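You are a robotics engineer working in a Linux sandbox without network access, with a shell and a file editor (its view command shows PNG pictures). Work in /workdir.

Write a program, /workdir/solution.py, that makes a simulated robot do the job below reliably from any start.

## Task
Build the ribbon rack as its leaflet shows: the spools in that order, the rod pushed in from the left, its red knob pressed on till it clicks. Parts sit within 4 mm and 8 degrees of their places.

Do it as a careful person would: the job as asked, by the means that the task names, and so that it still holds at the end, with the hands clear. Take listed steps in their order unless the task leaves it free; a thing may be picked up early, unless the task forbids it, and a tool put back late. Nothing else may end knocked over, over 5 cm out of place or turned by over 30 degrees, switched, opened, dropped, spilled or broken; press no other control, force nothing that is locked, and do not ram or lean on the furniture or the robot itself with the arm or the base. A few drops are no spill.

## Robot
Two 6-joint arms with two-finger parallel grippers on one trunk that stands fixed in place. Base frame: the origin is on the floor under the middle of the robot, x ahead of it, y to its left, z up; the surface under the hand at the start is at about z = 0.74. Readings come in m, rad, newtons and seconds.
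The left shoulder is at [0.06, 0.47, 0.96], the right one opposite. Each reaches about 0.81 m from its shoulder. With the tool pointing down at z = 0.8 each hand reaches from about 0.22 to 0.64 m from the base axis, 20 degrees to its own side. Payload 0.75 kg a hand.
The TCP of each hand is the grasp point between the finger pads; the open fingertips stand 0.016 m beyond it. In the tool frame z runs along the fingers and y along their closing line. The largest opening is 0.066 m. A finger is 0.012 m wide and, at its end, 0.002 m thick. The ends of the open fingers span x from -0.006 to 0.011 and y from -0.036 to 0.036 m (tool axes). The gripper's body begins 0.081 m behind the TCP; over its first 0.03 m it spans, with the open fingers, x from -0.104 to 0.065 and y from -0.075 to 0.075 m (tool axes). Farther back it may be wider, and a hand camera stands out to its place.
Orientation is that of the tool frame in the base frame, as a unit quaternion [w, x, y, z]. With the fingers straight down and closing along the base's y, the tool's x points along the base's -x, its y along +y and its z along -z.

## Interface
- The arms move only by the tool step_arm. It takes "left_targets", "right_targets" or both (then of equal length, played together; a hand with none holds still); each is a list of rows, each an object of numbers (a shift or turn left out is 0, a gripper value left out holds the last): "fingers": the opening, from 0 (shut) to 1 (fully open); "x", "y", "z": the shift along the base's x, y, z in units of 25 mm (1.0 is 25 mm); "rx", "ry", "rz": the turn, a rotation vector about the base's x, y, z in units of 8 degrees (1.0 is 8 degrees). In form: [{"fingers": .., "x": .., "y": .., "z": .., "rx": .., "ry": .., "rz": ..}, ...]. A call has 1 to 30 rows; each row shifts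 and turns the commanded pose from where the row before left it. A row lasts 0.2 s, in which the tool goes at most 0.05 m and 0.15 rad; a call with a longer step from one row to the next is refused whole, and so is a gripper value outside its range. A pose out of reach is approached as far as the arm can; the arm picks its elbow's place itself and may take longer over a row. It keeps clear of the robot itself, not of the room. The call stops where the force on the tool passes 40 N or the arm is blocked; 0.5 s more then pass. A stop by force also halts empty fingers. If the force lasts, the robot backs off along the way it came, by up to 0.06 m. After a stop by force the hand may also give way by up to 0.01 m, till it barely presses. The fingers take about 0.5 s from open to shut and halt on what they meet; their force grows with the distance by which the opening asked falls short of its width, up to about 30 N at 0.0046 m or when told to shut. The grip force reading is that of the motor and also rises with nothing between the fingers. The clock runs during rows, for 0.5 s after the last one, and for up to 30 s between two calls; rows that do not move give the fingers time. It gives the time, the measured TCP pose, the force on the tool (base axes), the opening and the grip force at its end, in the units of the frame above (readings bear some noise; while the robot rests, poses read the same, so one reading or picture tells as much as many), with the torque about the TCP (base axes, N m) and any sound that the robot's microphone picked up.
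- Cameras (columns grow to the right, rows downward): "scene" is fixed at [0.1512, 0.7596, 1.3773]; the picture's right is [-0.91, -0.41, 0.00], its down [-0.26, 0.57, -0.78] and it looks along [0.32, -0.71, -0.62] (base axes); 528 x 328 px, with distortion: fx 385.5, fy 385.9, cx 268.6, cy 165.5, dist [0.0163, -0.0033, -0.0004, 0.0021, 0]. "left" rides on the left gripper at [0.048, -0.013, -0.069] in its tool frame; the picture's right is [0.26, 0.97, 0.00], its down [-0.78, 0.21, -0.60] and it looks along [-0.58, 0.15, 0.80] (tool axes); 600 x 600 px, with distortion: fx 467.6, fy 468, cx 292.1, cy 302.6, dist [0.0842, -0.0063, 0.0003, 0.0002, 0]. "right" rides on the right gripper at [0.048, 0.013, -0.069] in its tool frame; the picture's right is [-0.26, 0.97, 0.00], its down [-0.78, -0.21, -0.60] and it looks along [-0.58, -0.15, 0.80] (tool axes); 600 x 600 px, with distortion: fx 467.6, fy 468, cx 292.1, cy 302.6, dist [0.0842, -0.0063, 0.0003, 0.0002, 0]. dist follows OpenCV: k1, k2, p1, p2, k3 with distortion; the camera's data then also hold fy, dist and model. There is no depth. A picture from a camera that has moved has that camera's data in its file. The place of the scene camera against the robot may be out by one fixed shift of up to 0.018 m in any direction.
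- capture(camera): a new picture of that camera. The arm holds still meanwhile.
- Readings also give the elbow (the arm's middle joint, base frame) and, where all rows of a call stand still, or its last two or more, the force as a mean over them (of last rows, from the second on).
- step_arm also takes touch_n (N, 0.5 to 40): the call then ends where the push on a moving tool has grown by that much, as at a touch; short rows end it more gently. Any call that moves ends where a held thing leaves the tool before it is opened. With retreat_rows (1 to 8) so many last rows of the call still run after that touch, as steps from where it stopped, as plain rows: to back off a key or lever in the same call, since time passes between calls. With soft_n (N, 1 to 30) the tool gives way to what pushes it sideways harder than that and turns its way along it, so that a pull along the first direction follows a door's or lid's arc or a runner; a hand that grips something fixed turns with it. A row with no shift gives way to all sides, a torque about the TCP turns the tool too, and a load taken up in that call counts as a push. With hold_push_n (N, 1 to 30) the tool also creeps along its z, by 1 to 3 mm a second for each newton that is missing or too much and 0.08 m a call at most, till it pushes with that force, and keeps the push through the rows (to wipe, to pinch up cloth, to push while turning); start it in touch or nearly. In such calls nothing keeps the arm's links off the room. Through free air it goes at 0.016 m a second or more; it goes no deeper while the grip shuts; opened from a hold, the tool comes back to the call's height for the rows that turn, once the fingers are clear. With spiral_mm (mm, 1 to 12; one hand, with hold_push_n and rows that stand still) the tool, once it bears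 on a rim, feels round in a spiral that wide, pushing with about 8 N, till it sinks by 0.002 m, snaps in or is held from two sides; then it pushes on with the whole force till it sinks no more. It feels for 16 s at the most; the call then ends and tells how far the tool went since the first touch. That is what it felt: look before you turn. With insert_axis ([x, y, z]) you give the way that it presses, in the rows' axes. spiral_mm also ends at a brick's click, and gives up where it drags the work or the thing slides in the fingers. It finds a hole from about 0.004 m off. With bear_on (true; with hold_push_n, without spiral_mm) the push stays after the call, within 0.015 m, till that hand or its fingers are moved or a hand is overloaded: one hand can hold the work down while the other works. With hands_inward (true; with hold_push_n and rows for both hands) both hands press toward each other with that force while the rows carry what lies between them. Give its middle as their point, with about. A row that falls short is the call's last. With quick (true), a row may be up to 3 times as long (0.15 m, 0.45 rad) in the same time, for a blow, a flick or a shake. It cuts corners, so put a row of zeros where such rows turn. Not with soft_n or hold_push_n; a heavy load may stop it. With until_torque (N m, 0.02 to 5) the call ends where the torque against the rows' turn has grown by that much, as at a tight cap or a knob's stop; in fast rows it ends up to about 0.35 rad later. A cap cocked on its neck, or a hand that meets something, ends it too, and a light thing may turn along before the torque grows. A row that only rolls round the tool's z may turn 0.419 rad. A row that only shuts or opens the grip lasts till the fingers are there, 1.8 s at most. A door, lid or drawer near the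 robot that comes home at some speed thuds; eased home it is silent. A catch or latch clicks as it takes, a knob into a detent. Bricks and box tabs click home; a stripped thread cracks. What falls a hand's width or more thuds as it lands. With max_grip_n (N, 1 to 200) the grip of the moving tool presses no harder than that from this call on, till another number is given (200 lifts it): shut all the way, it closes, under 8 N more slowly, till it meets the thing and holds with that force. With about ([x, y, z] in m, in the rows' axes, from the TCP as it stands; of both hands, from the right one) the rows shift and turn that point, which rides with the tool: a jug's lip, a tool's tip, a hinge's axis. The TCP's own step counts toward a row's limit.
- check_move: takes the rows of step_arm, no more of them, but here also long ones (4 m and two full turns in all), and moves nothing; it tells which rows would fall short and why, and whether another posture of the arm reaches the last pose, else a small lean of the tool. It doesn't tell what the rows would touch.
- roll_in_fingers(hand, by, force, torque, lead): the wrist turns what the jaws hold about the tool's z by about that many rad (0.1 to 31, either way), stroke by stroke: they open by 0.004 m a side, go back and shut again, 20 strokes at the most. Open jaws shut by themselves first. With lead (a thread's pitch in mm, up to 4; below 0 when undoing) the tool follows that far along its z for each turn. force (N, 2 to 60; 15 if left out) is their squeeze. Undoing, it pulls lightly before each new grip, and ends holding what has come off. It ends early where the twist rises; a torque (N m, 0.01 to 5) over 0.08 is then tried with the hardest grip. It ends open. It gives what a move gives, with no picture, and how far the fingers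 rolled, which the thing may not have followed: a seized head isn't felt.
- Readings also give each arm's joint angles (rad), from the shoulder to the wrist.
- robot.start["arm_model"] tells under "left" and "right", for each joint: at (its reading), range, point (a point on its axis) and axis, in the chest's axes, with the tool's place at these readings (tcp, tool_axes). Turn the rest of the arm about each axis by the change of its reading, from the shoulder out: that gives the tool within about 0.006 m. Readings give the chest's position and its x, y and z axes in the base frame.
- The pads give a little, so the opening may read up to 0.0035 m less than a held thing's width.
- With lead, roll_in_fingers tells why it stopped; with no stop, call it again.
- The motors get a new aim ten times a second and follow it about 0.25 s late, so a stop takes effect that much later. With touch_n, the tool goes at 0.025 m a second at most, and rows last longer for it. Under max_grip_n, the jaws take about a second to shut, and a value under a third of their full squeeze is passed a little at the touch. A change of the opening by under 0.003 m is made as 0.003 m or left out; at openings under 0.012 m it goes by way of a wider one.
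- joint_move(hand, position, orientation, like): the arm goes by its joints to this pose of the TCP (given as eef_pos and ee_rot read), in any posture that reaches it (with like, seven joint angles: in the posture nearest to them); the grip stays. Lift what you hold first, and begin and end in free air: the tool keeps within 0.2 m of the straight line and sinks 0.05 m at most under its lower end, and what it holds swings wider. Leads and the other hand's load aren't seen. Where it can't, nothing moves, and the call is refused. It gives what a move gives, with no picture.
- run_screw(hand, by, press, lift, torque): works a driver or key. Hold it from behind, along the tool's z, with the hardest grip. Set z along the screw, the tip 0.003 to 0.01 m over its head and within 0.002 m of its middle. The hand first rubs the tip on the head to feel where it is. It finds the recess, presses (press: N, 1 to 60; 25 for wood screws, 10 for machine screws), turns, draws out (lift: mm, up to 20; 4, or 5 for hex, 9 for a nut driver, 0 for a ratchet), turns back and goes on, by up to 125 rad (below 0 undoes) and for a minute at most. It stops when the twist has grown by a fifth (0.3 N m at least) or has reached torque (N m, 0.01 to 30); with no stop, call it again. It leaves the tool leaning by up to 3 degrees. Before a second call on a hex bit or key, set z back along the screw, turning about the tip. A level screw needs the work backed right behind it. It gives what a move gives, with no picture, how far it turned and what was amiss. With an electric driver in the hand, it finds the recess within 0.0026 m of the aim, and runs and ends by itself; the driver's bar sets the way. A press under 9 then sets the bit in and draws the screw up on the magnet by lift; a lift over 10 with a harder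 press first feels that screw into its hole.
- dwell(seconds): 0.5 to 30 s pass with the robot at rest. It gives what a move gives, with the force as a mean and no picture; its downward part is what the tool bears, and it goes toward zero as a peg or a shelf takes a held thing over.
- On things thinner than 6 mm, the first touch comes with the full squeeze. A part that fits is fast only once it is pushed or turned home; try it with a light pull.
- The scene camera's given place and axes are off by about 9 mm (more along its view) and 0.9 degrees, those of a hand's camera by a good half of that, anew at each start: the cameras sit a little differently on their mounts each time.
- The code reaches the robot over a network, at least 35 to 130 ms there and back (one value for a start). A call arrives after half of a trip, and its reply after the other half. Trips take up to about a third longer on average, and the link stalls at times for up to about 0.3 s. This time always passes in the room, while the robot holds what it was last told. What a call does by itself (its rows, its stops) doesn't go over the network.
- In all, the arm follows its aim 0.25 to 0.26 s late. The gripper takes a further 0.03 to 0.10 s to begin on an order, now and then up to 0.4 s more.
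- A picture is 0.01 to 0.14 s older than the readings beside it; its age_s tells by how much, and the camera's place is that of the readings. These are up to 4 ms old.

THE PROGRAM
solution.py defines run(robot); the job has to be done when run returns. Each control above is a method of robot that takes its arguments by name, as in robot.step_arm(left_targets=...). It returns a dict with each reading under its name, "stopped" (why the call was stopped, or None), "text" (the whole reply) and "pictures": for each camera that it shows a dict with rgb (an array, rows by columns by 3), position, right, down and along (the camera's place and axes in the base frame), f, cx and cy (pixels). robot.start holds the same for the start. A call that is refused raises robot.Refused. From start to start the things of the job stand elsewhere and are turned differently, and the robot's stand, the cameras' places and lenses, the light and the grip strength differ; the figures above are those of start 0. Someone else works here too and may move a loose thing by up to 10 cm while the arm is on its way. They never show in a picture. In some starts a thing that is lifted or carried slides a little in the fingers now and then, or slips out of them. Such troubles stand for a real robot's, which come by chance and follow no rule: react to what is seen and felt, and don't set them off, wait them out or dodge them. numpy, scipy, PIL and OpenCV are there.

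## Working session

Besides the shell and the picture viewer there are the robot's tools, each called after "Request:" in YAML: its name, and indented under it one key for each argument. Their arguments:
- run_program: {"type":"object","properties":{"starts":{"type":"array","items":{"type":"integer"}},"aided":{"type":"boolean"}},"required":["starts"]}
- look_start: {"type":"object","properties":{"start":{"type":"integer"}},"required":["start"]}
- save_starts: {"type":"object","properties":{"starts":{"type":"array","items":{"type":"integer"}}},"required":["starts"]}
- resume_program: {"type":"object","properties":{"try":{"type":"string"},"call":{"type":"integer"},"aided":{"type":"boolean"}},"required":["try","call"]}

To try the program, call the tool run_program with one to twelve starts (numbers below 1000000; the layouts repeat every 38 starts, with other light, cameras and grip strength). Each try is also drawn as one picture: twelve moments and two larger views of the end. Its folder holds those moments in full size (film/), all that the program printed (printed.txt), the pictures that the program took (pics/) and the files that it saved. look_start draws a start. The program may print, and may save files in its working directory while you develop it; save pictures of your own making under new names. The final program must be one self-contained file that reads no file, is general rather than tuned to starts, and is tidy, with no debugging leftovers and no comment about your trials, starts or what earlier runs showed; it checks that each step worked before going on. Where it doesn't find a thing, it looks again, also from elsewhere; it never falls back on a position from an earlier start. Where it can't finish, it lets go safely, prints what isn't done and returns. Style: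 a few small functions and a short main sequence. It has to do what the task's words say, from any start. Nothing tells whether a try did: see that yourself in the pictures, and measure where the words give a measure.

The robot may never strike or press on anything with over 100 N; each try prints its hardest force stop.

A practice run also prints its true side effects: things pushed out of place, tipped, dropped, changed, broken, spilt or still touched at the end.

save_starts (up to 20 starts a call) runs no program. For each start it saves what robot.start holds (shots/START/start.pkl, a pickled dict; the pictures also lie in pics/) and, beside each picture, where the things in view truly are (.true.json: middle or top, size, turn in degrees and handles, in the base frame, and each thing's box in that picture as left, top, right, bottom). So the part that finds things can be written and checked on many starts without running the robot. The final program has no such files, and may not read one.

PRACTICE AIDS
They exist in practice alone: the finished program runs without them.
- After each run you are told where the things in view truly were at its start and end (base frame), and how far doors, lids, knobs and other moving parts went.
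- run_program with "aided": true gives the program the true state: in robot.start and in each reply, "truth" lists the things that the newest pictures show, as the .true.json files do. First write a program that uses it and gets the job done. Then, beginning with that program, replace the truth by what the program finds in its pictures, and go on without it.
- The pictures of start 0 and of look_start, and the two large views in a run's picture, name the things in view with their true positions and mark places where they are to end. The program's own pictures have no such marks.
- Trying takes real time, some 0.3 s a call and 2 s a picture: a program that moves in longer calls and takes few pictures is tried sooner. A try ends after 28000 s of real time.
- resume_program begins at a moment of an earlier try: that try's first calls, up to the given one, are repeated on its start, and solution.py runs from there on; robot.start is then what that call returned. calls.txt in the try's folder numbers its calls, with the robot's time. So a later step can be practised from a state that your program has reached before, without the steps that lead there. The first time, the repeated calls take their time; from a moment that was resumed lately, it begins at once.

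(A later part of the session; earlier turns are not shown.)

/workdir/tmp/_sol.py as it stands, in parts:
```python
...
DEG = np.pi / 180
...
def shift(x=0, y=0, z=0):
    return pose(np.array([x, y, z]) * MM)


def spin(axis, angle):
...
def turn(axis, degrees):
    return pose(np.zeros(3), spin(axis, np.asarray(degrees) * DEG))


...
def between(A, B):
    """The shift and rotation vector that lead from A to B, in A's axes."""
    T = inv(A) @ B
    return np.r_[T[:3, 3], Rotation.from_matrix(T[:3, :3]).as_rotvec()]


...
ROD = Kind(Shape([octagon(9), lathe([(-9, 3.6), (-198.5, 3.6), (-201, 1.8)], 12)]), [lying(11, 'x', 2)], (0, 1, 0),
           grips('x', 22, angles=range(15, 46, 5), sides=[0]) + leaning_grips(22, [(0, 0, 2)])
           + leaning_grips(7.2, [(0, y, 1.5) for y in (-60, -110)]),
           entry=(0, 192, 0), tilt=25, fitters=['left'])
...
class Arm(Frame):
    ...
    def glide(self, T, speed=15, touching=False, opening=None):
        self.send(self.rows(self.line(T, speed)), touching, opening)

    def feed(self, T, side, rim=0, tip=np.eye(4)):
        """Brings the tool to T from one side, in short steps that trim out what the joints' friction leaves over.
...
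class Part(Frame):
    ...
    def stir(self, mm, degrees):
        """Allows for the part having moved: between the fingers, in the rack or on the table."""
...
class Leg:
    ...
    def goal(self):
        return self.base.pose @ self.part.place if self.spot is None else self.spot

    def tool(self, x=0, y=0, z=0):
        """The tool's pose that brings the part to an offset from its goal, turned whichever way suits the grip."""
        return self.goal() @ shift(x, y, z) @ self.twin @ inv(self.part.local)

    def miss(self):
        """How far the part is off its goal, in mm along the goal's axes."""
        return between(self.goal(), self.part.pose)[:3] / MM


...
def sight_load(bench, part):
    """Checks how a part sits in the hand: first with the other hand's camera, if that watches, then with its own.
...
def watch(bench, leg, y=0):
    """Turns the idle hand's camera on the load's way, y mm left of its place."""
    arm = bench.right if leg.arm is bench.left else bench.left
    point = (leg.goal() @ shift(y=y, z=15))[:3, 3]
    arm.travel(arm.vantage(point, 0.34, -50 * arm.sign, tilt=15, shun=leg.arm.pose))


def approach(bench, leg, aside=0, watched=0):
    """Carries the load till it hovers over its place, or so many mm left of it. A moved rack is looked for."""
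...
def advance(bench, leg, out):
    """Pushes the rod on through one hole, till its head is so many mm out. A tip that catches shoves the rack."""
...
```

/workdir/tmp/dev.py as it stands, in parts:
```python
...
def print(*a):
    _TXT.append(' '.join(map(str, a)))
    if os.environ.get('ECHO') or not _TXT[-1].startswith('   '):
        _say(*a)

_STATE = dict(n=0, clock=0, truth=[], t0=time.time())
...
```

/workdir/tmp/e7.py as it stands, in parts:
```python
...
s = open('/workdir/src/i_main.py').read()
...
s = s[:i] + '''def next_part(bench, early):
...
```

```bash
cd /workdir; cat src/b_kinds.py src/d_belief.py; cat src/f_bench.py
```

```text
# ---------------------------------------------------------------- the kit

PAD = shift(4.6, 0, 12)    # where the fingers bear on a part, in the tool's frame


def grips(closing, width, centre=(0, 0, 0), back=0, angles=range(0, 360, 5), lean=0, sides=(0, 180), final=True):
    """Tool poses in a part's frame that close along one of its axes.

    Angle 0 comes from above. Only a final grip may be used to fit the part into the rack.
    """
    frame = shift(*centre) @ turn('y', lean) @ {'x': turn('z', -90), 'y': np.eye(4), 'z': turn('x', 90)}[closing]
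    return [(frame @ turn('z', side) @ turn('y', 180 - angle) @ shift(z=-back) @ inv(PAD), width * MM, final)
            for side in sides for angle in angles]


def leaning_grips(width, centres):
    """For long parts that lie so near the robot that an upright hand would not fit."""
    return [grip for centre in centres for lean in (-24, -12, 0, 12, 24)
            for grip in grips('x', width, centre, angles=(0, 10), lean=lean, final=False)]


class Kind:
    """What is known of a sort of part. Its axes are those of the rack: x ahead, y left, z up.

    rests: how it can lie on the table, the upright way first
    keeps: for each axis, whether it must point as in the rack (1), may be reversed (2) or is free (0)
    entry: how far it is from its place when it first meets the rack, in mm
    tilt: the tool's best tilt for it, in degrees
    nest: the holder in which it stands at first
    fitters: the hands that may fit it
    clarity: how well a picture must bear it out for it to count as found; more where other things have its colour
    """

    def __init__(self, shape, rests, keeps=(1, 1, 1), holds=(), entry=(0, 0, 0), tilt=0, nest=None, fitters=SIDES,
                 clarity=0.3):
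        self.shape, self.rests, self.keeps, self.entry, self.clarity = shape, rests, keeps, np.array(entry), clarity
        self.tilt, self.nest, self.fitters, self.length = tilt, nest, fitters, np.ptp(shape.corners, axis=0).max()
        if holds:
            self.grips, self.widths, self.final = map(np.array, zip(*holds))
            change = self.grips[None] @ inv(self.grips)[:, None]
            alike = (self.misturn(change) < 0.01) & (norm(change[..., :3, 3], axis=-1) < 1e-4)
            self.unlike = np.where(alike, 0, np.inf)

    def misturn(self, T):
        """How far T turns the part, leaving out what its symmetry allows."""
        cosines = [(1 + 0 * T[..., i, i], T[..., i, i], abs(T[..., i, i]))[keep] for i, keep in enumerate(self.keeps)]
        return np.arccos(np.clip(np.min(cosines, 0), -1, 1))


def lying(height, axis='x', degrees=0):
    return shift(z=TABLE / MM + height) @ turn(axis, degrees)


TILTS = range(-25, 51, 5)
BASE = Kind(base_shape(), [lying(0)], clarity=0.55)
PLATE = Kind(plate_shape(), [lying(47), lying(5, 'x', 90), lying(5, 'x', -90)],
             holds=grips('y', 10, (-14, 0, 2)) + grips('x', 56, (0, 0, 4), back=4, final=False),
             entry=(0, 0, 16), tilt=10, nest=Shape([box((-40, 40), (-23, 23), (-51, -31))]), clarity=0.7)
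BAR = Kind(bar_shape(), [lying(9), lying(5, 'y', 90), lying(5, 'y', -90)], (0, 2, 1),
           grips('x', 10, (0, 0, -1), angles=TILTS) + leaning_grips(10, [(0, y, 3) for y in (-55, 0, 55)]),
           entry=(0, 0, 14.5), tilt=15)
SPOOL = Kind(spool_shape(), [lying(26.5), lying(10, 'x', 90)], (0, 2, 0),
             grips('y', 20, back=14) + grips('x', 51, final=False),
             entry=(0, 0, 19.5), tilt=10, nest=Shape([box((-25, 25), (-19, 19), (-31, -9))]))
ROD = Kind(Shape([octagon(9), lathe([(-9, 3.6), (-198.5, 3.6), (-201, 1.8)], 12)]), [lying(11, 'x', 2)], (0, 1, 0),
           grips('x', 22, angles=range(15, 46, 5), sides=[0]) + leaning_grips(22, [(0, 0, 2)])
           + leaning_grips(7.2, [(0, y, 1.5) for y in (-60, -110)]),
           entry=(0, 192, 0), tilt=25, fitters=['left'])
KNOB = Kind(Shape([octagon(10)], gap=1), [lying(11), lying(10, 'x', 90), lying(10, 'x', -90)], (0, 1, 0),
            grips('x', 22, angles=range(15, 51, 5), sides=[180]) + leaning_grips(22, [(0, 0, 2)])
            + grips('x', 22, final=False),
            entry=(0, -10, 0), tilt=25, fitters=['right'])

# The leaflet's steps: name, kind, colour and place in the base's frame.
STEPS = [('left end plate', PLATE, 'white', shift(12, 85, 51)),
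         ('right end plate', PLATE, 'white', shift(12, -85, 51)),
         ('measuring bar', BAR, 'brown', shift(-40, 0, 36.2)),
         ('pink spool', SPOOL, 'pink', shift(12, 54, 51)),
         ('yellow spool', SPOOL, 'yellow', shift(12, 18, 51)),
         ('teal spool', SPOOL, 'teal', shift(12, -18, 51)),
         ('purple spool', SPOOL, 'purple', shift(12, -54, 51)),
         ('rod', ROD, 'brown', shift(12, 99, 51)),
         ('knob', KNOB, 'red', shift(12, -102, 51))]

# Mean and spread of log(red / green), log(green / blue) and log brightness, relative to the table top.
COLOURS = {'table': (0, 0, -0.1, 0.04, 0.05, 0.35), 'wood': (0.11, 0.11, -0.3, 0.04, 0.07, 0.3),
           'brown': (0.17, 0.02, -0.7, 0.07, 0.1, 0.25), 'white': (-0.09, -0.18, 0, 0.04, 0.06, 0.4),
           'black': (-0.08, -0.2, -1.1, 0.08, 0.08, 0.25), 'blue': (-0.28, -0.3, -0.15, 0.07, 0.07, 0.4),
           'teal': (-0.8, -0.23, -0.5, 0.2, 0.08, 0.4), 'purple': (0.2, -0.72, -0.5, 0.1, 0.16, 0.4),
           'pink': (0.34, -0.36, -0.15, 0.1, 0.09, 0.35), 'yellow': (0.07, 0.75, -0.3, 0.07, 0.25, 0.4),
           'red': (0.78, -0.17, -0.65, 0.18, 0.1, 0.35)}


# ---------------------------------------------------------------- what is believed

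class Belief:
    """An error-state Kalman filter over frames, each with six unknowns."""

    def __init__(self, count):
        self.frames, self.spread = [], np.zeros((6 * count, 6 * count))

    def enrol(self, frame):
        self.frames.append(frame)
        return slice(6 * len(self.frames) - 6, 6 * len(self.frames))

    def update(self, slopes, prior, step, posterior):
        """Takes in that a pose with these slopes and this prior was found a step away."""
        gain = self.spread @ slopes.T @ inv(prior)
        self.spread -= gain @ (prior - posterior) @ gain.T
        self.spread = (self.spread + self.spread.T) / 2
        for frame in self.frames:
            frame.correct(gain[frame.block] @ step)


class Frame:
    """An uncertain pose that rides on a parent frame, or lies in the room if it has none."""

    def __init__(self, belief, parent=None, local=None):
        self.belief, self.block, self.parent, self.local = belief, belief.enrol(self), parent, local

    def correct(self, step):
        if self.local is not None:
            self.local = self.local @ twist(step)

    @property
    def pose(self):
        return self.parent.pose @ self.local if self.parent else self.local

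    def slopes(self):
        """How the pose changes, in its own axes, with the filter's unknowns."""
        own = np.eye(len(self.belief.spread))[self.block]
        return own + adjoint(inv(self.local)) @ self.parent.slopes() if self.parent else own

    def seen_by(self, other):
        if other is None:
            return self.pose, self.slopes()
        T = inv(other.pose) @ self.pose
        return T, self.slopes() - adjoint(inv(T)) @ other.slopes()

    def loosen(self, spread):
        self.belief.spread[self.block, self.block] += spread

    def reset(self, parent, local, spread):
        self.parent, self.local = parent, local
        self.belief.spread[self.block] = self.belief.spread[:, self.block] = 0
        self.loosen(spread)

    def attach(self, parent):
        change = np.eye(len(self.belief.spread))
        self.local, change[self.block] = self.seen_by(parent)
        self.parent, self.belief.spread = parent, change @ self.belief.spread @ change.T

    def tie(self, other, T, spread):
        """Takes in that this frame lies at T in another one, to within a covariance."""
        now, slopes = self.seen_by(other)
        prior = slopes @ self.belief.spread @ slopes.T + 1e-12 * np.eye(6)
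        gain = prior @ inv(prior + spread)
        self.belief.update(slopes, prior, gain @ between(now, T), prior - gain @ prior)


# ---------------------------------------------------------------- the parts on the table

WORK_AREA = 0.48    # things farther than this from the base belong to other kits
# Where to look for a missing part: distance ahead, distance to either side of the base, and heading.
SWEEP = [(0.28, 0.05, 90), (0.42, 0.22, 0), (0.27, 0.25, 90), (0.57, 0.12, 0), (0.42, 0.04, 0), (0.42, 0.36, 0),
         (0.56, 0.28, 45)]


class Part(Frame):
    """A part rides on a hand while it is held and on the base once it is fitted."""

    def __init__(self, belief, name, kind, colour, place=None):
        super().__init__(belief)
        self.name, self.kind, self.colour, self.place = name, kind, colour, place
        self.holder = self.fell = None
        self.handled = self.missed = self.seated = False

    def loosen(self, spread):
        """A round part's roll about its own axis is left as it is."""
        keep = np.array([1, 1, 1, 1, self.kind not in (SPOOL, ROD, KNOB), 1])
        super().loosen(spread * keep * keep[:, None])

    def stir(self, mm, degrees):
        """Allows for the part having moved: between the fingers, in the rack or on the table."""
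        if isinstance(self.parent, Arm):
            self.loosen(doubt(self.local, PAD, (mm, mm / 20, mm), (degrees / 10, degrees, degrees / 10)))
        elif self.parent and self.kind is ROD:
            self.loosen(doubt(self.local, self.local, (mm / 8, mm, mm / 8), degrees / 25))
        elif self.parent:
            self.loosen(doubt(self.local, self.local, mm, degrees))
        else:
            self.loosen(doubt(self.local, pose(self.local[:3, 3]), (mm, mm, 0), (0, 0, degrees)))

    def middle(self):
        corners = self.kind.shape.corners
        return carry(self.pose, (corners.min(0) + corners.max(0))[None] / 2)[0]

    def strayed(self):
        """Whether the part may no longer lie the way that it came."""
        return self.handled or self.missed

    def askew(self, points):
        """Whether the part may lie at any angle and on other things at these points, as it fell near them."""
        return self.fell is not None and norm(points[..., :2] - self.fell[:2], axis=-1) < 0.13

    def rolls(self):
        """The turns to try on an eight-sided part that neither the fingers nor the table hold by a flat."""
        free = isinstance(self.parent, Part) or self.askew(self.middle()) or abs(self.pose[2, 1]) > 0.7
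        return turn('y', [0, -11, 11, 22] if free and self.kind in (ROD, KNOB) else [0])

    def rests(self):
        """The ways to lie that are worth looking for, each with the cells of the GRID where it is."""
        upright, *others = self.kind.rests
        if self.kind.nest and not self.handled:
            upright = shift(z=4) @ upright
        rests = [(rest, True) for rest in [upright] + others * self.strayed()]
        if self.fell is not None:
            tilts = [np.eye(4), *turn('x', [-28, 28]), *turn('y', [-28, 28])]
            rests += [(shift(z=rise) @ pose(rest[:3, 3], (tilt @ rest)[:3, :3]), self.askew(GRID))
                      for rest in self.kind.rests for tilt in tilts for rise in (6, 28)]
        return rests

    def nested(self):
        return self.kind.nest and not self.handled and abs(self.local[2, 1]) < 0.5

    def suppose(self, T, mm, degrees):
        """Takes it that the part rests at T, give or take a slide and a turn."""
        self.parent, self.local = None, T
        height, tilt = (10, 15) if self.askew(self.middle()) else (1.5, 2.5) if self.nested() else (0.4, 0.3)
        self.reset(None, T, doubt(T, pose(T[:3, 3]), (mm, mm, height), (tilt, tilt, degrees)))
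        if self.nested():
            self.holder = T

    def forget(self):
        self.parent, self.local, self.seated = None, None, False
        if not self.handled:
            self.holder = None

    def fall(self):
        """Takes it that the part lies somewhere beneath where it was."""
        self.fell, self.seated = self.middle(), False
        self.suppose(shift(z=(TABLE - self.middle()[2]) / MM + 25) @ self.pose, 40, 30)

    def height_over(self, T):
        """How many mm the part's higher end stands over where a pose has it."""
        miss = inv(T) @ self.pose
        return (miss[2, 3] + (miss[2, 1] * self.kind.shape.corners[:, 1]).max()) / MM

    def lies_at(self, T):
        miss = inv(T) @ self.pose
        return max(norm(miss[:2, 3]) / MM, self.height_over(T)) < 3.2 and self.kind.misturn(miss) < 7 * DEG


def levelled(T, rest):
    """The pose nearest to T that rests on the table in a given way."""
    R = T[:3, :3] @ rest[:3, :3].T
    return pose(T[:3, 3] * (1, 1, 0), spin('z', np.arctan2(R[1, 0] - R[0, 1], R[0, 0] + R[1, 1]))) @ rest


def heading_of(direction):
    return np.arctan2(direction[1], direction[0]) / DEG


def overlap(part, T, other, U):
    return other.kind.shape.holds(carry(inv(U) @ T, part.kind.shape.points), 8 * MM).mean() > 0.3


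class Bench:
    """Both arms, the base and the parts, and the looking that keeps their poses up to date."""

    def __init__(self, robot):
        self.robot, self.belief = robot, Belief(5 + len(STEPS))
        self.left, self.right = self.arms = [Arm(robot, self.belief, side) for side in SIDES]
        self.base = Part(self.belief, 'base', BASE, 'blue')
        self.parts = [Part(self.belief, *step) for step in STEPS]
        self.bare = np.zeros(GRID.shape[:2], bool)

    def known(self, but=None):
        return [part for part in [self.base] + self.parts if part is not but and part.local is not None
                and (part.parent is not self.base or self.base.local is not None)]

    def fitted(self):
        return [part for part in self.parts if part.parent is self.base]

    def active(self, but=None):
        return [arm for arm in self.arms if arm is not but and not arm.parked]

    def obstacles(self, but=None):
        holders = [(part.kind.nest, part.holder) for part in self.parts if part.holder is not None]
        return [(part.kind.shape, part.pose) for part in self.known(but)] + holders

    def fit(self, arm, view, shape, colour, guess, slopes, screens=()):
        """Fits a shape that is expected at a pose in the camera's frame; also gives the filter's update."""
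        prior = slopes @ self.belief.spread @ slopes.T + doubt(guess, guess, 0.2, 0.15)
        fit = Fit(view, shape, colour, guess, prior, [(other, inv(arm.camera.pose) @ T) for other, T in screens])
        step = between(guess, fit.pose)
        fit.surprise = step @ inv(prior) @ step
        if fit.surprise > 60:
            fit.match = fit.outline = 0
        return fit, lambda: self.belief.update(slopes, prior, step, fit.spread)

    def gauge(self, arm, view):
        """Finds the camera's place on the hand from the fingers' outline."""
        fit, update = self.fit(arm, view, finger_shape(arm.opening, -34), 'black', *arm.seen_by(arm.camera))
        if fit.outline > 0.93:
            update()
            arm.gauged = True

    def fit_part(self, arm, view, part):
        screens = self.obstacles(part) + [(arm.fingers(), arm.pose)]
        for other in self.active(but=arm):
            screens += [(other.fingers(), other.pose), (HAND_SHAPE, other.pose)]
        guess, slopes = part.seen_by(arm.camera)
        results = [self.fit(arm, view, part.kind.shape, part.colour, guess @ roll, adjoint(inv(roll)) @ slopes, screens)
                   for roll in part.rolls()]
        return max(results, key=lambda result: result[0].merit())

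    def observe(self, arm, view, part, least=0.55, loose=None):
        """Refines a part's pose from a view. Gives the fit, with a match of 0 if the view doesn't bear it out.

        If the view is better explained by a jolt to a loose thing (the part, or what it rides on) or to the
        arm that looks, that is believed.
        """
        fit, update = self.fit_part(arm, view, part)
        if loose and fit.share > 0.12 and fit.merit() < 0.75:
            spread = self.belief.spread.copy()
            loose.stir(6, 6)
            arm.loosen(np.eye(6) * (0.3 * DEG) ** 2)
            jolted = self.fit_part(arm, view, part)
            if jolted[0].match > least and jolted[0].merit() > fit.merit() + 0.15:
                fit, update = jolted
                print('   jolt', loose.name)
            else:
                self.belief.spread = spread
        if fit.match < least or fit.share < 0.12:
            fit.match = 0
            return fit
        update()
        if part.nested():
            part.holder = part.pose
        return fit

    def discover(self, arm, view, parts):
        """Looks for parts anywhere in a view. Where several guesses fit one patch, the best has it.

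        Of the two plates, one that has been handled goes first, as only that one can have left its holder.
        """
        guesses, claimed = [], [(part, part.pose) for part in self.known() if part not in parts]
        for part in parts:
            riders = [other for other in self.parts if other.parent is part]
            for rest, area in part.rests():
                for T in candidates(view, arm.camera.pose, part, riders, rest, area):
                    part.suppose(T, 40, 30)
                    if self.base.local is not None and norm(part.middle() - self.base.middle()) > WORK_AREA:
                        continue
                    fit = self.fit_part(arm, view, part)[0]
                    if min(fit.match, fit.apart) > 0.6 and fit.share > 0.3:
                        T = arm.camera.pose @ fit.pose
                        T = T if part.askew(part.middle()) else levelled(T, rest)
                        rank = fit.outline + fit.detail + 0.2 * (part.kind is PLATE and part.handled)
                        guesses.append((rank, fit, part, T, 0.3 if riders else 0.5))
            part.forget()
        for _, fit, part, T, share in sorted(guesses, key=lambda guess: -guess[0]):
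            if part.local is None and not any(other.colour == part.colour and overlap(part, T, other, U)
                                              for other, U in claimed):
                claimed.append((part, T))
                part.suppose(T, 40, 10)
                clear = fit.outline * fit.detail * fit.apart > part.kind.clarity * (0.8 if part.strayed() else 1)
                if not (clear and fit.share > share and self.observe(arm, view, part, 0.6).match):
                    part.forget()

    def scan(self, arm, view):
        """Refines what is known, looks for what is not, and notes where the table is bare.

        Rod and bar look alike: they serve as no landmarks, and while one is missing the other is judged anew.
        """
        if not arm.gauged:
            self.gauge(arm, view)
        for part in self.known():
            loose = part.parent is None and part is not self.base
            rivals = [other for other in self.parts if other.colour == part.colour and other.kind is not part.kind]
            if loose and rivals:
                part.stir(3, 2)
            fit = self.observe(arm, view, part, loose=None if part.parent else part)
            if loose and fit.share > 0.6 and (not fit.match or any(other.local is None for other in rivals)):
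                part.forget()
        for group in ([self.base], self.parts):
            self.discover(arm, view, [part for part in group if part.local is None])
        self.note_bare(arm, view)

    def note_bare(self, arm, view):
        self.bare |= view.from_above(view.shows('table'), arm.camera.pose, TABLE) > 0.9

    def use(self, arm):
        """Makes room for an arm to work."""
        for other in self.active(but=arm):
            other.park()

    def peer(self, arm, *args, **options):
        T = arm.vantage(*args, **options)
        self.use(arm)
        arm.travel(T)
        return arm.look()

    def nearer(self, point):
        """The empty hand to look at a point with; near the middle, the one that is out already."""
        return max(self.arms, key=lambda arm: (not arm.load, point[1] * arm.sign - 0.12 * arm.parked))

    def search(self, wanted, points, distance=0.38):
        """Looks at one point after another till the wanted parts are found."""
        for x, y, heading in points:
            if all(part.local is not None for part in wanted):
                return
            point = np.array([x, y, TABLE])
            arm = self.nearer(point)
            with suppress(Trouble):
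                self.scan(arm, self.peer(arm, point, distance, heading, either_way=True))

    def surroundings(self):
        y = 0.05 if self.base.local is None else self.base.pose[1, 3]
        return [(x, y + side * aside, heading) for x, aside, heading in SWEEP for side in (-1, 1)]

    def locate(self, part):
        """Finds a part afresh, in a view that is centred on it."""
        long = part.kind in (BAR, ROD)
        distance = 0.19 + part.kind.length / 2
        for attempt in range(4):
            self.search([part], self.surroundings())
            if part.local is None:
                part.missed = True
                break
            point, arm = part.middle(), self.nearer(part.middle())
            heading = heading_of(part.pose[:, 1]) if long else -20 * arm.sign
            view = self.peer(arm, point, distance, heading + (0, 0, 40, -40)[attempt], either_way=True)
            part.forget()
            self.scan(arm, view)
            if part.local is None:
                self.search([part], [(*point[:2], 0), (*point[:2], 90)])
            elif norm(part.middle() - point) < 0.055 and (part.kind is not KNOB or self.orient_knob(arm, part)):
                return
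        raise Trouble(f'the {part.name} was not found')

    def orient_knob(self, arm, knob):
        """Looks at an end of the knob to tell which one has the hole."""
        view = self.peer(arm, knob.middle(), 0.2, heading_of(knob.pose[:, 1]), tilt=10, either_way=True)
        knob.forget()
        self.discover(arm, view, [knob])
        if knob.local is None:
            return False
        T = inv(arm.camera.pose) @ knob.pose
        facing = unit(inv(T)[:3, 3])[1]
        middle, rim = (sample(view.log[..., 0], view.pixels(carry(T, np.array(ring) * MM))).mean()
                       for ring in (lathe([(10 * np.sign(facing), radius)], 12) for radius in (1.5, 7.8)))
        if (middle < rim - 0.2) != (facing > 0):
            knob.suppose(knob.pose @ turn('z', 180), 3, 5)
        return abs(facing) > 0.35

    def survey(self):
        """Calibrates both arms on their own fingers and on the base, and looks round."""
        for arm in self.arms:
            self.scan(arm, arm.look())
        self.search([self.base], [(0.45, y, 0) for y in (0.05, -0.1, 0.2, -0.25)])
        self.locate(self.base)
        for arm in sorted(self.arms, key=lambda arm: arm.parked):
            middle = self.base.middle()
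            for x, y, distance, heading in [(0, 0, 0.26, -70), (-0.03, 0.22, 0.36, 0), (-0.16, 0.08, 0.38, -75)]:
                with suppress(Trouble):
                    self.scan(arm, self.peer(arm, middle + (x, y * arm.sign, 0), distance, heading * arm.sign))
```

```bash
cd /workdir; cat tmp/dev.py; cat mk.sh fin.sh; ls runs | tail -20; cat tmp/ed.py; cat tmp/sm.py
```

```text
# ================================================================ development harness
import pickle, time, os
np.set_printoptions(precision=2, suppress=True, linewidth=220)
_LOG = []
_say = print
_TXT = []


def print(*a):
    _TXT.append(' '.join(map(str, a)))
    if os.environ.get('ECHO') or not _TXT[-1].startswith('   '):
        _say(*a)

_STATE = dict(n=0, clock=0, truth=[], t0=time.time())


class _Robot:
    def __init__(s, r):
        s.r, s.start, s.Refused = r, r.start, r.Refused
        _LOG.append(('start', {}, s.strip(r.start)))

    def strip(s, reply):
        out = {k: v for k, v in reply.items() if k != 'pictures'}
        out['pictures'] = {c: {**p, 'rgb': cv2.imencode('.png', p['rgb'])[1]} for c, p in reply.get('pictures', {}).items() if c != 'scene'}
        return out

    def __getattr__(s, name):
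        def call(**kw):
            if _STATE['clock'] > globals().get('LIMIT', 1700):
                raise SystemError('dev time limit')
            reply = getattr(s.r, name)(**kw)
            _LOG.append((name, kw, s.strip(reply)))
            _STATE['clock'] = reply.get('clock', _STATE['clock'])
            if reply.get('truth') is not None and name == 'capture':
                _STATE['truth'] = reply['truth']
            if reply.get('stopped') or 'out of reach' in reply['text'] or reply.get('heard'):
                print('!!', len(_LOG) - 1, name, reply.get('stopped'), [l for l in reply['text'].split('\n') if not l.startswith(('left', 'right', 'chest', 'clock'))])
            return reply
        return call


_CENTRE = {id(BASE): ((0, 0, 22), 'ribbon rack base'), id(PLATE): ((-18.5, 0, -12), 'end plate'), id(BAR): ((0, 0, 0), 'measuring bar'),
           id(SPOOL): ((0, 0, 0), 'ribbon spool'), id(ROD): ((0, -96, 0), 'ribbon rod'), id(KNOB): ((0, 0, 0), 'rod knob')}


def _err(part):
    if part.local is None:
        return ''
    c, name = _CENTRE[id(part.kind)]
    p = carry(part.pose, np.array([c]) * MM)[0]
    ts = [t for t in _STATE['truth'] if t['name'] == name]
    y = part.pose[:3, 1]
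    out = 'at %s yaw %.1f' % ((p * 1e3).round(1), np.degrees(np.arctan2(y[1], y[0])))
    if ts:
        t = min(ts, key=lambda t: norm(t['centre'] - p))
        out += ' ERR %s (yaw %s tilt %s)' % (((p - t['centre']) * 1e3).round(1), t['yaw'], t['tilt'])
    return out


def _draw(view):
    if not hasattr(view, 'im'):
        view.im = np.clip(view.rgb[..., ::-1] * (215 / np.percentile(view.rgb, 97)), 0, 255).astype(np.uint8).copy()
    return view.im


_view_init = View.__init__
_VIEWS = []


def _view(self, picture):
    _view_init(self, picture)
    self.n = len(_LOG) - 1
    self.tag = ''
    _flush()
    _VIEWS.append(self)


def _flush():
    while _VIEWS:
        v = _VIEWS.pop()
        im = _draw(v)[::-1, ::-1].copy()
        cv2.putText(im, f'{v.n} {v.tag}', (4, 18), 0, 0.55, (255, 255, 255), 1)
        cv2.imwrite(f'ov_{_STATE["n"]:03d}.jpg', im, [cv2.IMWRITE_JPEG_QUALITY, 88])
        _STATE['n'] += 1


View.__init__ = _view
_fit_init = Fit.__init__
_LAST = {}


def _fit(self, view, shape, colour, guess, spread, screens=()):
    t = time.time()
    _fit_init(self, view, shape, colour, guess, spread, screens)
    _LAST.update(fit=self, match=self.outline, guess=guess, dt=time.time() - t)
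    self.m0, self.guess, self.args = self.match, guess, (view, shape, self.pose, screens)
    if colour == 'black':
        print('   fingers match %.2f' % self.match, between(guess, self.pose) * ([1e3] * 3 + [57.3] * 3))


Fit.__init__ = _fit
_observe = Bench.observe


def _obs(self, arm, view, part, *a, **k):
    f = _observe(self, arm, view, part, *a, **k)
    if f.share:
        col = (0, 255, 0) if f.match > 0.65 else (0, 255, 255) if f.match else (0, 0, 255)
        for u in Edges(*f.args).pixels:
            cv2.circle(_draw(view), tuple(np.round(u * 8).astype(int)), 5, col, -1, cv2.LINE_AA, 3)
        view.tag += f'{part.name.split()[0]}:{f.m0:.2f} '
        print('   ov%d #%d %s %-16s %s m %.2f d %.2f sh %.2f su %.0f step %s %s' % (_STATE['n'], view.n, arm.side[0], part.name, 'ok' if f.match else 'NO', f.m0, f.detail, f.share, f.surprise,
              (between(f.guess, f.pose) * ([1e3] * 3 + [57.3] * 3)).round(1), _err(part)))
    return f


Bench.observe = _obs


def _trace(name, show=lambda *a, **k: ''):
    f = globals()[name]

    def g(*a, **k):
        print('   == %s #%d t=%.0f %s' % (name, len(_LOG) - 1, _STATE['clock'], show(*a, **k)))
        return f(*a, **k)
    globals()[name] = g


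def _tilt(T):
    return 'tcp %s yaw %.0f tilt %.0f lean %.0f' % ((T[:3, 3] * 1e3).round(0), heading_of(-T[:3, 0]), -np.arcsin(T[2, 0]) / DEG, np.arcsin(T[2, 1]) / DEG)


_trace('grasp', lambda b, arm, part, i, *a: f'{arm.side} {part.name} w {part.kind.widths[i]} ' + _tilt(part.pose @ part.kind.grips[i]))
_trace('verify')
_trace('recover')
for _n in ('put', 'set_down', 'thread', 'press'):
    if _n in globals():
        _trace(_n, lambda b, leg: f'{leg.arm.side} {leg.part.name} ' + _tilt(leg.tool()))
_run = run


def run(robot):
    try:
        _run(_Robot(robot))
    finally:
        _flush()
        open('log.txt', 'w').write('\n'.join(_TXT) + '\n')
        pickle.dump(_LOG, open('log.pkl', 'wb'))
        print('calls', len(_LOG), 'clock', _STATE['clock'], 'real', round(time.time() - _STATE['t0']), 'cpu', round(time.process_time()))


def _frames(b):
    return [b.left, b.right, b.left.camera, b.right.camera, b.base] + b.parts


def _dump(b):
    fs = _frames(b)
    state = [{k: (('frame', fs.index(v)) if isinstance(v, Frame) else v) for k, v in f.__dict__.items()
              if k not in ('belief', 'robot', 'kind', 'block', 'place')} for f in fs]
    pickle.dump(dict(frames=state, spread=b.belief.spread, bare=b.bare, start=_LOG[0][2], offset=_OFF[0]), open('ck_%03d.pkl' % (len(_LOG) - 1 + _OFF[0]), 'wb'))


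def _restore(b):
    d = pickle.load(open(RESUME, 'rb'))
    fs = _frames(b)
    for f, s in zip(fs, d['frames']):
        f.__dict__.update({k: fs[v[1]] if isinstance(v, tuple) and v[:1] == ('frame',) else v for k, v in s.items()})
    b.belief.spread[:], b.bare = d['spread'], d['bare']


_OFF = [0]
RESUME = globals().get('RESUME')
if RESUME:
    Bench.survey = _restore
    _OFF[0] = int(RESUME[-7:-4])
    _robot_init = _Robot.__init__

    def _ri(s, r):
        st = pickle.load(open(RESUME, 'rb'))['start']
        s.r, s.Refused = r, r.Refused
        s.start = {**st, 'pictures': {c: {**p, 'rgb': cv2.imdecode(p['rgb'], 1)} for c, p in st['pictures'].items()}}
        _LOG.append(('start', {}, st))
    _Robot.__init__ = _ri
_locate = Bench.locate


def _loc(b, part):
    print('   == locate #%d t=%.0f %s' % (len(_LOG) - 1, _STATE['clock'], part.name))
    _dump(b)
    return _locate(b, part)


Bench.locate = _loc
#!/bin/bash
# usage: mk.sh [extra main]  -> dev build
cd /workdir; cat src/*.py $1 tmp/dev.py > solution.py; python3 -m py_compile solution.py && wc -l solution.py
#!/bin/bash
# tidy build, without the debug prints
cd /workdir; cat src/*.py | grep -v -E "^\s*print\('(   |on rim|rod caught|no click)" > solution.py; python3 -m py_compile solution.py && wc -l solution.py
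028_start1095
028_start1097
028_start1098
028_start1099
028_start1100
029_start2014
029_start2015
029_start2016
029_start2018
029_start2019
029_start2020
029_start2021
029_start2023
029_start2026
029_start2027
029_start2029
029_start2030
030_start2014
030_start2016
030_start2029
import os
def path(f): return f if f.startswith('/') else '/workdir/'+f if '/' in f else '/workdir/src/'+f
def sub(f,a,b):
    f=path(f)
    s=open(f).read(); assert s.count(a)==1,(f,a[:60],s.count(a)); open(f,'w').write(s.replace(a,b))
def cut(f,a,b,new):
    f=path(f)
    s=open(f).read(); i=s.index(a); j=s.index(b,i+1) if b else len(s); open(f,'w').write(s[:i]+new+s[j:])
"""sm.py RUNS: condensed log of events"""
import sys,re
for run in sys.argv[1:]:
    print('#####',run); cur=''; last=''
    for l in open(run+'/log.txt'):
        l=l.rstrip()
        m=re.match(r'\s+== (\w+) #(\d+) t=\d+ ?(.*)',l)
        if m: cur=f'{m.group(1)} #{m.group(2)} {m.group(3)[:18]}'
        if re.match(r'\s+jolt',l): last=l.strip(); continue
        if last and re.match(r'\s+ov',l):
            st=[float(x) for x in re.search(r'step \[(.*?)\]',l).group(1).split()]
            if max(map(abs,st))>3.5: print('  ',cur,'|',last,'|',re.sub(r' +',' ',l.strip())[:100])
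            last=''
        if not l.startswith('   ') and not l.startswith(('calls','The rack is b')) and 'snap' not in l: print('  ',cur,'|',l[:100])
```

```bash
cd /workdir; sed -n 95,208p src/a_geometry.py; ls runs/030_start2016/ | grep -v ov_ | head -30; grep -n -E "== (locate|thread|press)|   out |rod caught|entry" runs/030_start2016/log.txt | tail -50 | cut -c1-170
```

```text
        for corners in self.solids:
            hull = ConvexHull(corners)
            normals = hull.equations[:, :3]
            self.planes.append(np.unique(hull.equations.round(6), axis=0))
            edges += [(*corners[np.delete(hull.simplices[face], k)], normals[face], normals[other])
                      for (face, k), other in np.ndenumerate(hull.neighbors)
                      if other > face and normals[face] @ normals[other] < 0.9999]
        for loop, normal in loops:
            loop = np.array(loop, float) * MM
            edges += [(a, b, normal, normal) for a, b in zip(loop, np.roll(loop, 1, 0))]
        samples = []
        for a, b, one, two in edges:
            count = max(1, round(norm(b - a) / (gap * MM)))
            samples += [(a + (b - a) * (i + 0.5) / count, unit(b - a), one, two) for i in range(count)]
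        points, along, one, two = np.swapaxes(samples, 0, 1)
        bend = dot(one, two)[:, None]
        printed = bend[:, 0] > 0.99999
        seam = (self.holds(points + 2e-4 * (one - unit(two - bend * one)))
                | self.holds(points + 2e-4 * (two - unit(one - bend * two))))
        keep = (printed | ~seam) & (points[:, 2] > cut * MM)
        self.points, self.along, self.one, self.two, self.sharp = (
            x[keep] for x in (points, along, one, two, printed | (bend[:, 0] < 0.8)))

    def holds(self, points, grow=0):
        return np.any([(points @ p[:, :3].T + p[:, 3]).max(1) < grow for p in self.planes], 0)

    def hides(self, eye, points, grow=-1e-4):
        hidden = np.zeros(len(points), bool)
        for planes in self.planes:
            a, b = (x @ planes[:, :3].T + planes[:, 3] - grow for x in (eye, points))
            cut = a / np.where(a == b, 1e-12, a - b)
            hidden |= np.where(b < a, cut, 0).max(1, initial=0) < np.where(b >= a, cut, 1).min(1, initial=1)
        return hidden

    def seen_from(self, eye):
        """Indices of the samples on visible edges, and which of them lie on an outline."""
        ray = unit(eye - self.points)
        a, b = dot(ray, self.one), dot(ray, self.two)
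        index = np.flatnonzero((a * b < 0) | (self.sharp & (a > 0.05) & (b > 0.05)))
        index = index[~self.hides(eye, self.points[index])]
        return index, (a * b < 0)[index]


def prism(profile, axis, low, high):
    return [np.insert(np.array(p, float), 'xyz'.index(axis), h) for h in (low, high) for p in profile]


def box(xs, ys, zs):
    return [(x, y, z) for x in xs for y in ys for z in zs]


def arc(centre, radius, first, last, count):
    angles = np.linspace(first, last, count) * DEG
    return list(np.c_[np.cos(angles), np.sin(angles)] * radius + centre)


def lathe(profile, sides, centre=(0, 0)):
    """A solid about the y axis, from (y, radius) pairs; it has a flat at the bottom."""
    half = 180 / sides
    return [(x, y, z) for y, radius in profile
            for x, z in arc(centre, radius / np.cos(half * DEG), half - 90, 270 - half, sides)]


def circle(y, radius):
    return lathe([(y, radius)], 20), (0, np.sign(y), 0)


def base_shape():
    rim = [p for k, corner in enumerate([(50, 100), (-50, 100), (-50, -100), (50, -100)])
           for p in arc(corner, 8, 90 * k, 90 * k + 90, 5)]
    solids = [prism(rim, 'z', 2, 20)] + [lathe([(-72, 4), (72, 4)], 16, (x, 25)) for x in (-4, 28)]
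    for y in range(-72, 73, 36):
        a, b = max(y - 7.4, -77), min(y + 7.4, 77)
        solids.append(box((-11, 35), (a, b), (20, 39)) + box((-9, 33), (a + 3, b - 3), [44]))
    slots = [([(x, side * y, 20) for x, y in [(-10.6, 78.5), (33.4, 78.5), (33.4, 91.2), (-10.6, 91.2)]], (0, 0, 1))
             for side in (-1, 1)]
    return Shape(solids, slots, gap=3)


def plate_shape():
    body = [(28, -31), (-28, -31)] + arc((16.5, 11.4), 11.5, 0, 90, 6) + arc((-16.5, 11.4), 11.5, 90, 180, 6)
    tab = [(-21, -31), (21, -31), (21, -45), (19, -47), (-19, -47), (-21, -45)]
    arm = [box((a, b), (-5, 5), (-31, top)) for a, b, top in [(-46.7, -28, -9.5), (-58.3, -46.7, -19.3),
                                                              (-65, -58.3, -9.5)]]
    return Shape([prism(p, 'y', -5, 5) for p in (body, tab)] + arm, [circle(y, 6.5) for y in (-5, 5)])


def bar_shape():
    feet = [box((-5, 5), ys, (-9, -5)) for ys in [(-100, -91), (-79, 79), (91, 100)]]
    return Shape([box((-5, 5), (-100, 100), (-5, 9))] + feet)


def spool_shape():
    flanges = [lathe([(s * 10, 26.5), (s * 9, 26.5)], 48) for s in (-1, 1)]
    return Shape(flanges + [lathe([(-9, 25.5), (9, 25.5)], 48)], [circle(y, 13) for y in (-10, 10)], gap=3)


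def octagon(half):
    return lathe([(-half, 9.6), (2 - half, 11), (half - 2, 11), (half, 9.6)], 8)


def finger_shape(opening, top=-70):
    """The two tapered fingers in the tool's frame, from their tips back to z = top."""
    k = (16 - top) / 50
    finger = np.array(box((-0.5, 9.8), (0, 1.3), [16])
                      + box((-0.5 - 17 * k, 9.8 + 10 * k), (4.7 * k, 1.3 + 21.9 * k), [top]))
    return Shape([(finger + (0, opening / MM / 2 + 0.1, 0)) * (1, side, 1) for side in (-1, 1)], cut=top + 1)


def hand_shape():
    """What stands behind the fingers: their rail, the two camera mounts and the wrist."""
    return Shape([box((-35, 35), (-75, 75), (-65, -111)), box((-104, 0), (-25, 25), (-85, -111)),
                  box((0, 70), (-32, 32), (-55, -111)), box((-35, 35), (-35, 35), (-111, -230))], gap=20)

calls.txt
ck_002.pkl
ck_018.pkl
ck_099.pkl
ck_154.pkl
ck_208.pkl
ck_289.pkl
ck_368.pkl
ck_451.pkl
ck_506.pkl
ck_600.pkl
ck_695.pkl
ck_772.pkl
film
film.png
log.pkl
log.txt
pics
printed.txt
solution.py
9:   == locate #2 t=0 base
43:   == locate #18 t=76 left end plate
131:   == locate #99 t=177 right end plate
202:   == locate #154 t=241 measuring bar
280:   == locate #208 t=306 pink spool
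378:   == locate #289 t=413 yellow spool
482:   == locate #368 t=520 teal spool
595:   == locate #451 t=630 purple spool
689:   == locate #506 t=692 rod
727:   == thread #526 t=723 left rod tcp [453. 191. 805.] yaw -91 tilt 25 lean -0
785:   entry [  0.1 -12.6   1.3   0.    0.2   0.1]
799:   out 180 [ -2.1 181.3  -0.1] at [440.6  90.2 762.4] yaw 88.8 ERR [-3.4 -3.8  0.4] (yaw -91.0 tilt 0)
813:   out 154 [ -0.8 153.2  -1.1] at [440.6  90.2 762.4] yaw 88.8
828:   out 118 [  0.2 116.4  -0.2] at [441.2  90.5 762.4] yaw 88.8 ERR [-2.8 -3.5  0.4] (yaw -91.0 tilt 0)
843:   out 82 [ 1.  82.5  0. ] at [441.1  90.4 762.4] yaw 88.8 ERR [-2.9 -3.6  0.4] (yaw -91.0 tilt 0)
860:   out 46 [ 1.2 46.5 -0.2] at [441.   90.  762.4] yaw 88.7 ERR [-3.  -4.   0.4] (yaw -91.0 tilt 0)
878:   out 10 [ 0.5 17.3 -0.3] at [442.9  88.5 762.4] yaw 88.3 ERR [-2.1 -4.5  0.4] (yaw -91.0 tilt 0)
879:rod caught 10 [ 0.5 17.3 -0.3]
898:   out 10 [ 0.4 17.  -0.1] at [443.   88.3 762.4] yaw 88.2 ERR [-2.  -4.7  0.4] (yaw -91.0 tilt 0)
899:rod caught 10 [ 0.4 17.  -0.1]
918:   out 10 [ 0.8 17.3  0.3] at [442.7  88.5 762.4] yaw 88.2 ERR [-2.3 -4.5  0.4] (yaw -91.0 tilt 0)
919:rod caught 10 [ 0.8 17.3  0.3]
943:   == locate #600 t=833 rod
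971:   == thread #625 t=876 left rod tcp [457. 189. 804.] yaw -92 tilt 30 lean -0
1018:   entry [ -0.3 -12.2  -1.   -0.2  -0.   -0.2]
1031:   out 180 [  0.5 181.1  -1.5] at [442.6  88.7 762.4] yaw 88.2 ERR [-3.4 -4.3  0.4] (yaw -91.0 tilt 0)
1044:   out 154 [  0.4 153.3  -1.1] at [442.8  88.9 762.4] yaw 88.1 ERR [-3.2 -4.1  0.4] (yaw -91.0 tilt 0)
1059:   out 118 [  0.9 118.1   0.4] at [443.1  88.8 762.4] yaw 88.2 ERR [-2.9 -4.2  0.4] (yaw -91.0 tilt 0)
1074:   out 82 [ 1.6 82.2 -0.5] at [443.   88.8 762.4] yaw 88.2 ERR [-3.  -4.2  0.4] (yaw -91.0 tilt 0)
1090:   out 46 [ 1.1 47.2  0.5] at [443.2  88.2 762.4] yaw 88.1 ERR [-2.8 -4.8  0.4] (yaw -91.0 tilt 0)
1106:   out 10 [ 0.2 18.5 -0.7] at [444.8  86.2 762.4] yaw 87.6 ERR [-2.2 -3.8  0.4] (yaw -92.0 tilt 0)
1107:rod caught 10 [ 0.2 18.5 -0.7]
1123:   out 10 [ 0.8 17.4 -0.1] at [445.3  85.8 762.4] yaw 87.4 ERR [-2.7 -4.2  0.4] (yaw -92.0 tilt 0)
1124:rod caught 10 [ 0.8 17.4 -0.1]
1140:   out 10 [ 0.4 18.8 -0. ] at [445.4  86.  762.4] yaw 87.3 ERR [-2.6 -4.   0.4] (yaw -92.0 tilt 0)
1141:rod caught 10 [ 0.4 18.8 -0. ]
1164:   == locate #695 t=985 rod
1187:   == thread #718 t=1026 left rod tcp [460. 186. 804.] yaw -93 tilt 30 lean 0
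1237:   entry [  0.7 -13.   -0.7  -0.    0.1   0.1]
1250:   out 180 [  1.2 179.4  -2.2] at [445.   86.  762.4] yaw 87.3 ERR [-3.  -4.   0.4] (yaw -92.0 tilt 0)
1263:   out 154 [  0.3 154.3   0. ] at [445.3  86.  762.4] yaw 87.3 ERR [-2.7 -4.   0.4] (yaw -92.0 tilt 0)
1278:   out 118 [  0.6 118.    0.9] at [445.5  85.9 762.5] yaw 87.3 ERR [-2.5 -4.1  0.5] (yaw -92.0 tilt 0)
1293:   out 82 [ 1.5 83.1 -0.6] at [445.3  85.8 762.5] yaw 87.3 ERR [-2.7 -4.2  0.5] (yaw -92.0 tilt 0)
1309:   out 46 [ 0.9 47.6 -0.9] at [445.5  85.6 762.5] yaw 87.4 ERR [-2.5 -4.4  0.5] (yaw -92.0 tilt 0)
1325:   out 10 [ 0.8 14.9 -0.1] at [446.4  85.  762.5] yaw 87.0 ERR [-2.6 -4.   0.5] (yaw -93.0 tilt 0)
1341:   out -1 [ 1.  -1.1  0.7] at [446.4  85.4 762.5] yaw 86.9 ERR [-2.6 -3.6  0.5] (yaw -93.0 tilt 0)
1360:   == locate #772 t=1097 knob
1419:   == press #825 t=1175 right knob tcp [452. -17. 804.] yaw 87 tilt 25 lean -0
```

```bash
cd /workdir; cp -r src tmp/src_v5; cat > tmp/main_map.py <<'EOF'

RESUME = '/workdir/runs/030_start2016/ck_506.pkl'
LIMIT = 3000


def aimed(leg, out, dx, dz, rise=0.5):
    swing = shift(y=-14) @ turn('x', -dz / 165 / DEG) @ turn('z', dx / 165 / DEG) @ shift(y=14 + out, z=rise)
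    return leg.goal() @ swing @ leg.twin @ inv(leg.part.local)


def truth_rel():
    t = {}
    for x in _STATE['truth']:
        t.setdefault(x['name'], []).append(x)
    if 'ribbon rack base' not in t or 'ribbon rod' not in t:
        return ''
    b = t['ribbon rack base'][0]
    R = spin('z', (b['yaw'] + 90) * DEG)
    f = lambda x: ((np.array(x['centre']) - b['centre']) @ R * 1e3).round(1)
    sp = sorted(t.get('ribbon spool', []), key=lambda s: s['centre'][1])
    return 'rod %s yaw %s tilt %s | base yaw %s | spool %s' % (f(t['ribbon rod'][0]), t['ribbon rod'][0]['yaw'], t['ribbon rod'][0]['tilt'], b['yaw'], f(sp[0]))


def thread(bench, leg):
    arm, rod, entry = leg.arm, leg.part, ROD.entry[1]
    approach(bench, leg, entry + 32, watched=40)
    for gap, rise in [(32, 10), (18, 0)]:
        arm.glide(leg.tool(y=entry + gap, z=rise))
        sight_load(bench, rod)
    arm.feed(leg.tool(y=entry - 4, z=0.5), leg.goal()[:3, 1], 6, rod.local @ shift(y=-201))
    for out in (180, 154):
        advance(bench, leg, out)
    watch(bench, leg, -80)
    for out in (118, 82, 46, 26):
        advance(bench, leg, out)
    for dx, dz in [(0, 0), (0, -2), (0, -4), (-2, 0), (2, 0), (0, 2), (0, 0), (-2, -2), (2, -2), (0, -6), (0, 0), (-4, 0), (4, 0), (0, -4)]:
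        arm.glide(aimed(leg, 24, dx, dz), speed=5)
        sight_load(bench, rod)
        before = (between(leg.goal(), rod.pose @ shift(y=-201)) * ([1e3] * 3 + [57.3] * 3)).round(1)
        print('TRY', dx, dz, 'tip', before, truth_rel())
        arm.glide(aimed(leg, 9, dx, dz), speed=5)
        bench.base.stir(2, 0.5)
        sight_load(bench, rod)
        print('  ->', 'IN ' if leg.miss()[1] < 13 else 'CAUGHT', leg.miss().round(1), truth_rel())
        arm.glide(aimed(leg, 27, dx, dz), speed=5)
        bench.base.stir(2, 0.5)
        sight_load(bench, rod)
    raise SystemError('end of test')
EOF
./mk.sh tmp/main_map.py
```

```text
1827 solution.py
```

Request:
resume_program:
  try: "030_start2016"
  call: 506
  aided: true

```text
start 2016: the program crashed; ended at 906 s after 185 calls; force stops 0; side effects: rr rod is still touched; picture: runs/031_start2016/film.png
truly, at the start (base frame, m): end plate middle [0.289, -0.129, 0.779], turned -77.0 degrees; end plate middle [0.299, -0.175, 0.779], turned -77.0 degrees; measuring bar middle [0.285, 0.011, 0.749], turned 122.0 degrees; ribbon spool middle [0.488, -0.135, 0.771], turned 179.0 degrees; ribbon spool middle [0.488, -0.063, 0.771], turned 179.0 degrees; ribbon spool middle [0.487, -0.171, 0.771], turned 179.0 degrees; ribbon spool middle [0.488, -0.099, 0.771], turned 179.0 degrees; ribbon rod middle [0.285, 0.347, 0.748], turned 96.0 degrees; rod knob middle [0.3, 0.196, 0.751], turned -169.0 degrees; slotted holder middle [0.312, -0.148, 0.75], turned -77.0 degrees; ribbon rack base middle [0.443, 0.095, 0.762], turned -90.0 degrees; card reel holder middle [0.488, -0.117, 0.751], turned -91.0 degrees; ribbon rack leaflet middle [0.671, 0.235, 0.873], turned -104.0 degrees
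truly, at the end (base frame, m): end plate middle [0.435, 0.008, 0.779], turned -93.0 degrees; end plate middle [0.445, 0.179, 0.78], turned -93.0 degrees; measuring bar middle [0.407, 0.095, 0.777], turned 86.0 degrees; ribbon spool middle [0.461, 0.145, 0.791], turned 177.0 degrees; ribbon spool middle [0.459, 0.109, 0.791], turned 177.0 degrees; ribbon spool middle [0.457, 0.074, 0.791], turned 177.0 degrees; ribbon spool middle [0.455, 0.038, 0.791], turned -3.0 degrees; ribbon rod middle [0.459, 0.115, 0.791], turned 52.0 degrees; rod knob middle [0.3, 0.196, 0.751], turned -169.0 degrees; ribbon rack base middle [0.446, 0.092, 0.762], turned -93.0 degrees; ribbon rack leaflet middle [0.671, 0.235, 0.873], turned -104.0 degrees; cone holder middle [0.445, 0.485, 0.76], turned 0.0 degrees; slotted holder middle [0.312, -0.15, 0.75], turned -78.0 degrees; spool pin middle [0.335, 0.49, 0.781], turned 0.0 degrees; cone holder middle [0.52, 0.535, 0.76], turned 0.0 degrees; card reel holder middle [0.488, -0.12, 0.751], turned -91.0 degrees
0 | spool [ 10.9 -53.8  29. ]
  -> CAUGHT [ 1.7 16.6  0.8] rod [12.7 19.2 30. ] yaw 136.0 tilt 90 | base yaw -91.0 | spool [ 10.9 -53.8  29. ]
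TRY 2 -2 tip [   2.2 -176.6   -2.5    0.7   -0.1    0.5] rod [12.5 28.2 29. ] yaw -40.0 tilt 90 | base yaw -91.0 | spool [ 10.9 -53.8  29. ]
  -> CAUGHT [ 0.9 16.2  0. ] rod [12.7 19.2 29. ] yaw 158.0 tilt 90 | base yaw -91.0 | spool [ 10.9 -53.8  29. ]
TRY 0 -6 tip [   1.7 -173.9   -5.1    2.     0.2    0.2] rod [12.5 30.2 29. ] yaw 103.0 tilt 91 | base yaw -91.0 | spool [ 11.9 -53.8  29. ]
  -> IN  [ 1.2 12.4  1.1] rod [12.5 15.4 30. ] yaw 134.0 tilt 90 | base yaw -92.0 | spool [ 12.9 -54.6  29. ]
TRY 0 0 tip [   0.9 -177.2    3.    -0.3   -0.2   -0.1] rod [12.  27.4 33. ] yaw -86.0 tilt 89 | base yaw -92.0 | spool [ 11.9 -53.6  31. ]
  -> CAUGHT [ 1.3 17.9 -0.5] rod [13.3 20.5 31. ] yaw -121.0 tilt 89 | base yaw -92.0 | spool [ 11.9 -55.6  30. ]
TRY -4 0 tip [  -3.4 -176.1   -0.3   -0.1   -0.1   -1.3] rod [ 9.  28.3 30. ] yaw -101.0 tilt 89 | base yaw -92.0 | spool [  7.9 -53.8  31. ]
  -> CAUGHT [ 1.9 19.4 -0.1] rod [10.8 22.6 30. ] yaw -147.0 tilt 89 | base yaw -93.0 | spool [ 10.8 -53.5  30. ]
TRY 4 0 tip [   1.9 -177.9    1.4   -0.4   -0.3    0.7] rod [11.6 26.6 31. ] yaw -92.0 tilt 89 | base yaw -93.0 | spool [ 11.7 -51.5  31. ]
  -> CAUGHT [ 0.1 16.5 -0.4] rod [12.9 20.7 29. ] yaw -152.0 tilt 90 | base yaw -93.0 | spool [ 11.9 -54.5  29. ]
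TRY 0 -4 tip [   1.3 -175.2   -3.3    1.4    0.2    0.4] rod [11.5 29.6 30. ] yaw 134.0 tilt 90 | base yaw -93.0 | spool [ 11.8 -53.5  29. ]
  -> IN  [ 1.8 12.7  1.1] rod [13.2 15.7 30. ] yaw 127.0 tilt 90 | base yaw -93.0 | spool [ 11.8 -53.5  29. ]
calls 186 clock 905.4 real 1346 cpu 79
Traceback (most recent call last):
  File "solution.py", line 1778, in run
    _run(_Robot(robot))
    ~~~~^^^^^^^^^^^^^^^
  File "solution.py", line 1576, in run
    build_in(bench, part)
    ~~~~~~~~^^^^^^^^^^^^^
  File "solution.py", line 1554, in build_in
    {ROD: thread, KNOB: press}.get(part.kind, put)(bench, fetch(bench, part))
    ~~~~~~~~~~~~~~~~~~~~~~~~~~~~~~~~~~~~~~~~~~~~~~^^^^^^^^^^^^^^^^^^^^^^^^^^^
  File "solution.py", line 1759, in g
    return f(*a, **k)
  File "solution.py", line 1632, in thread
    raise SystemError('end of test')
SystemError: end of test
```

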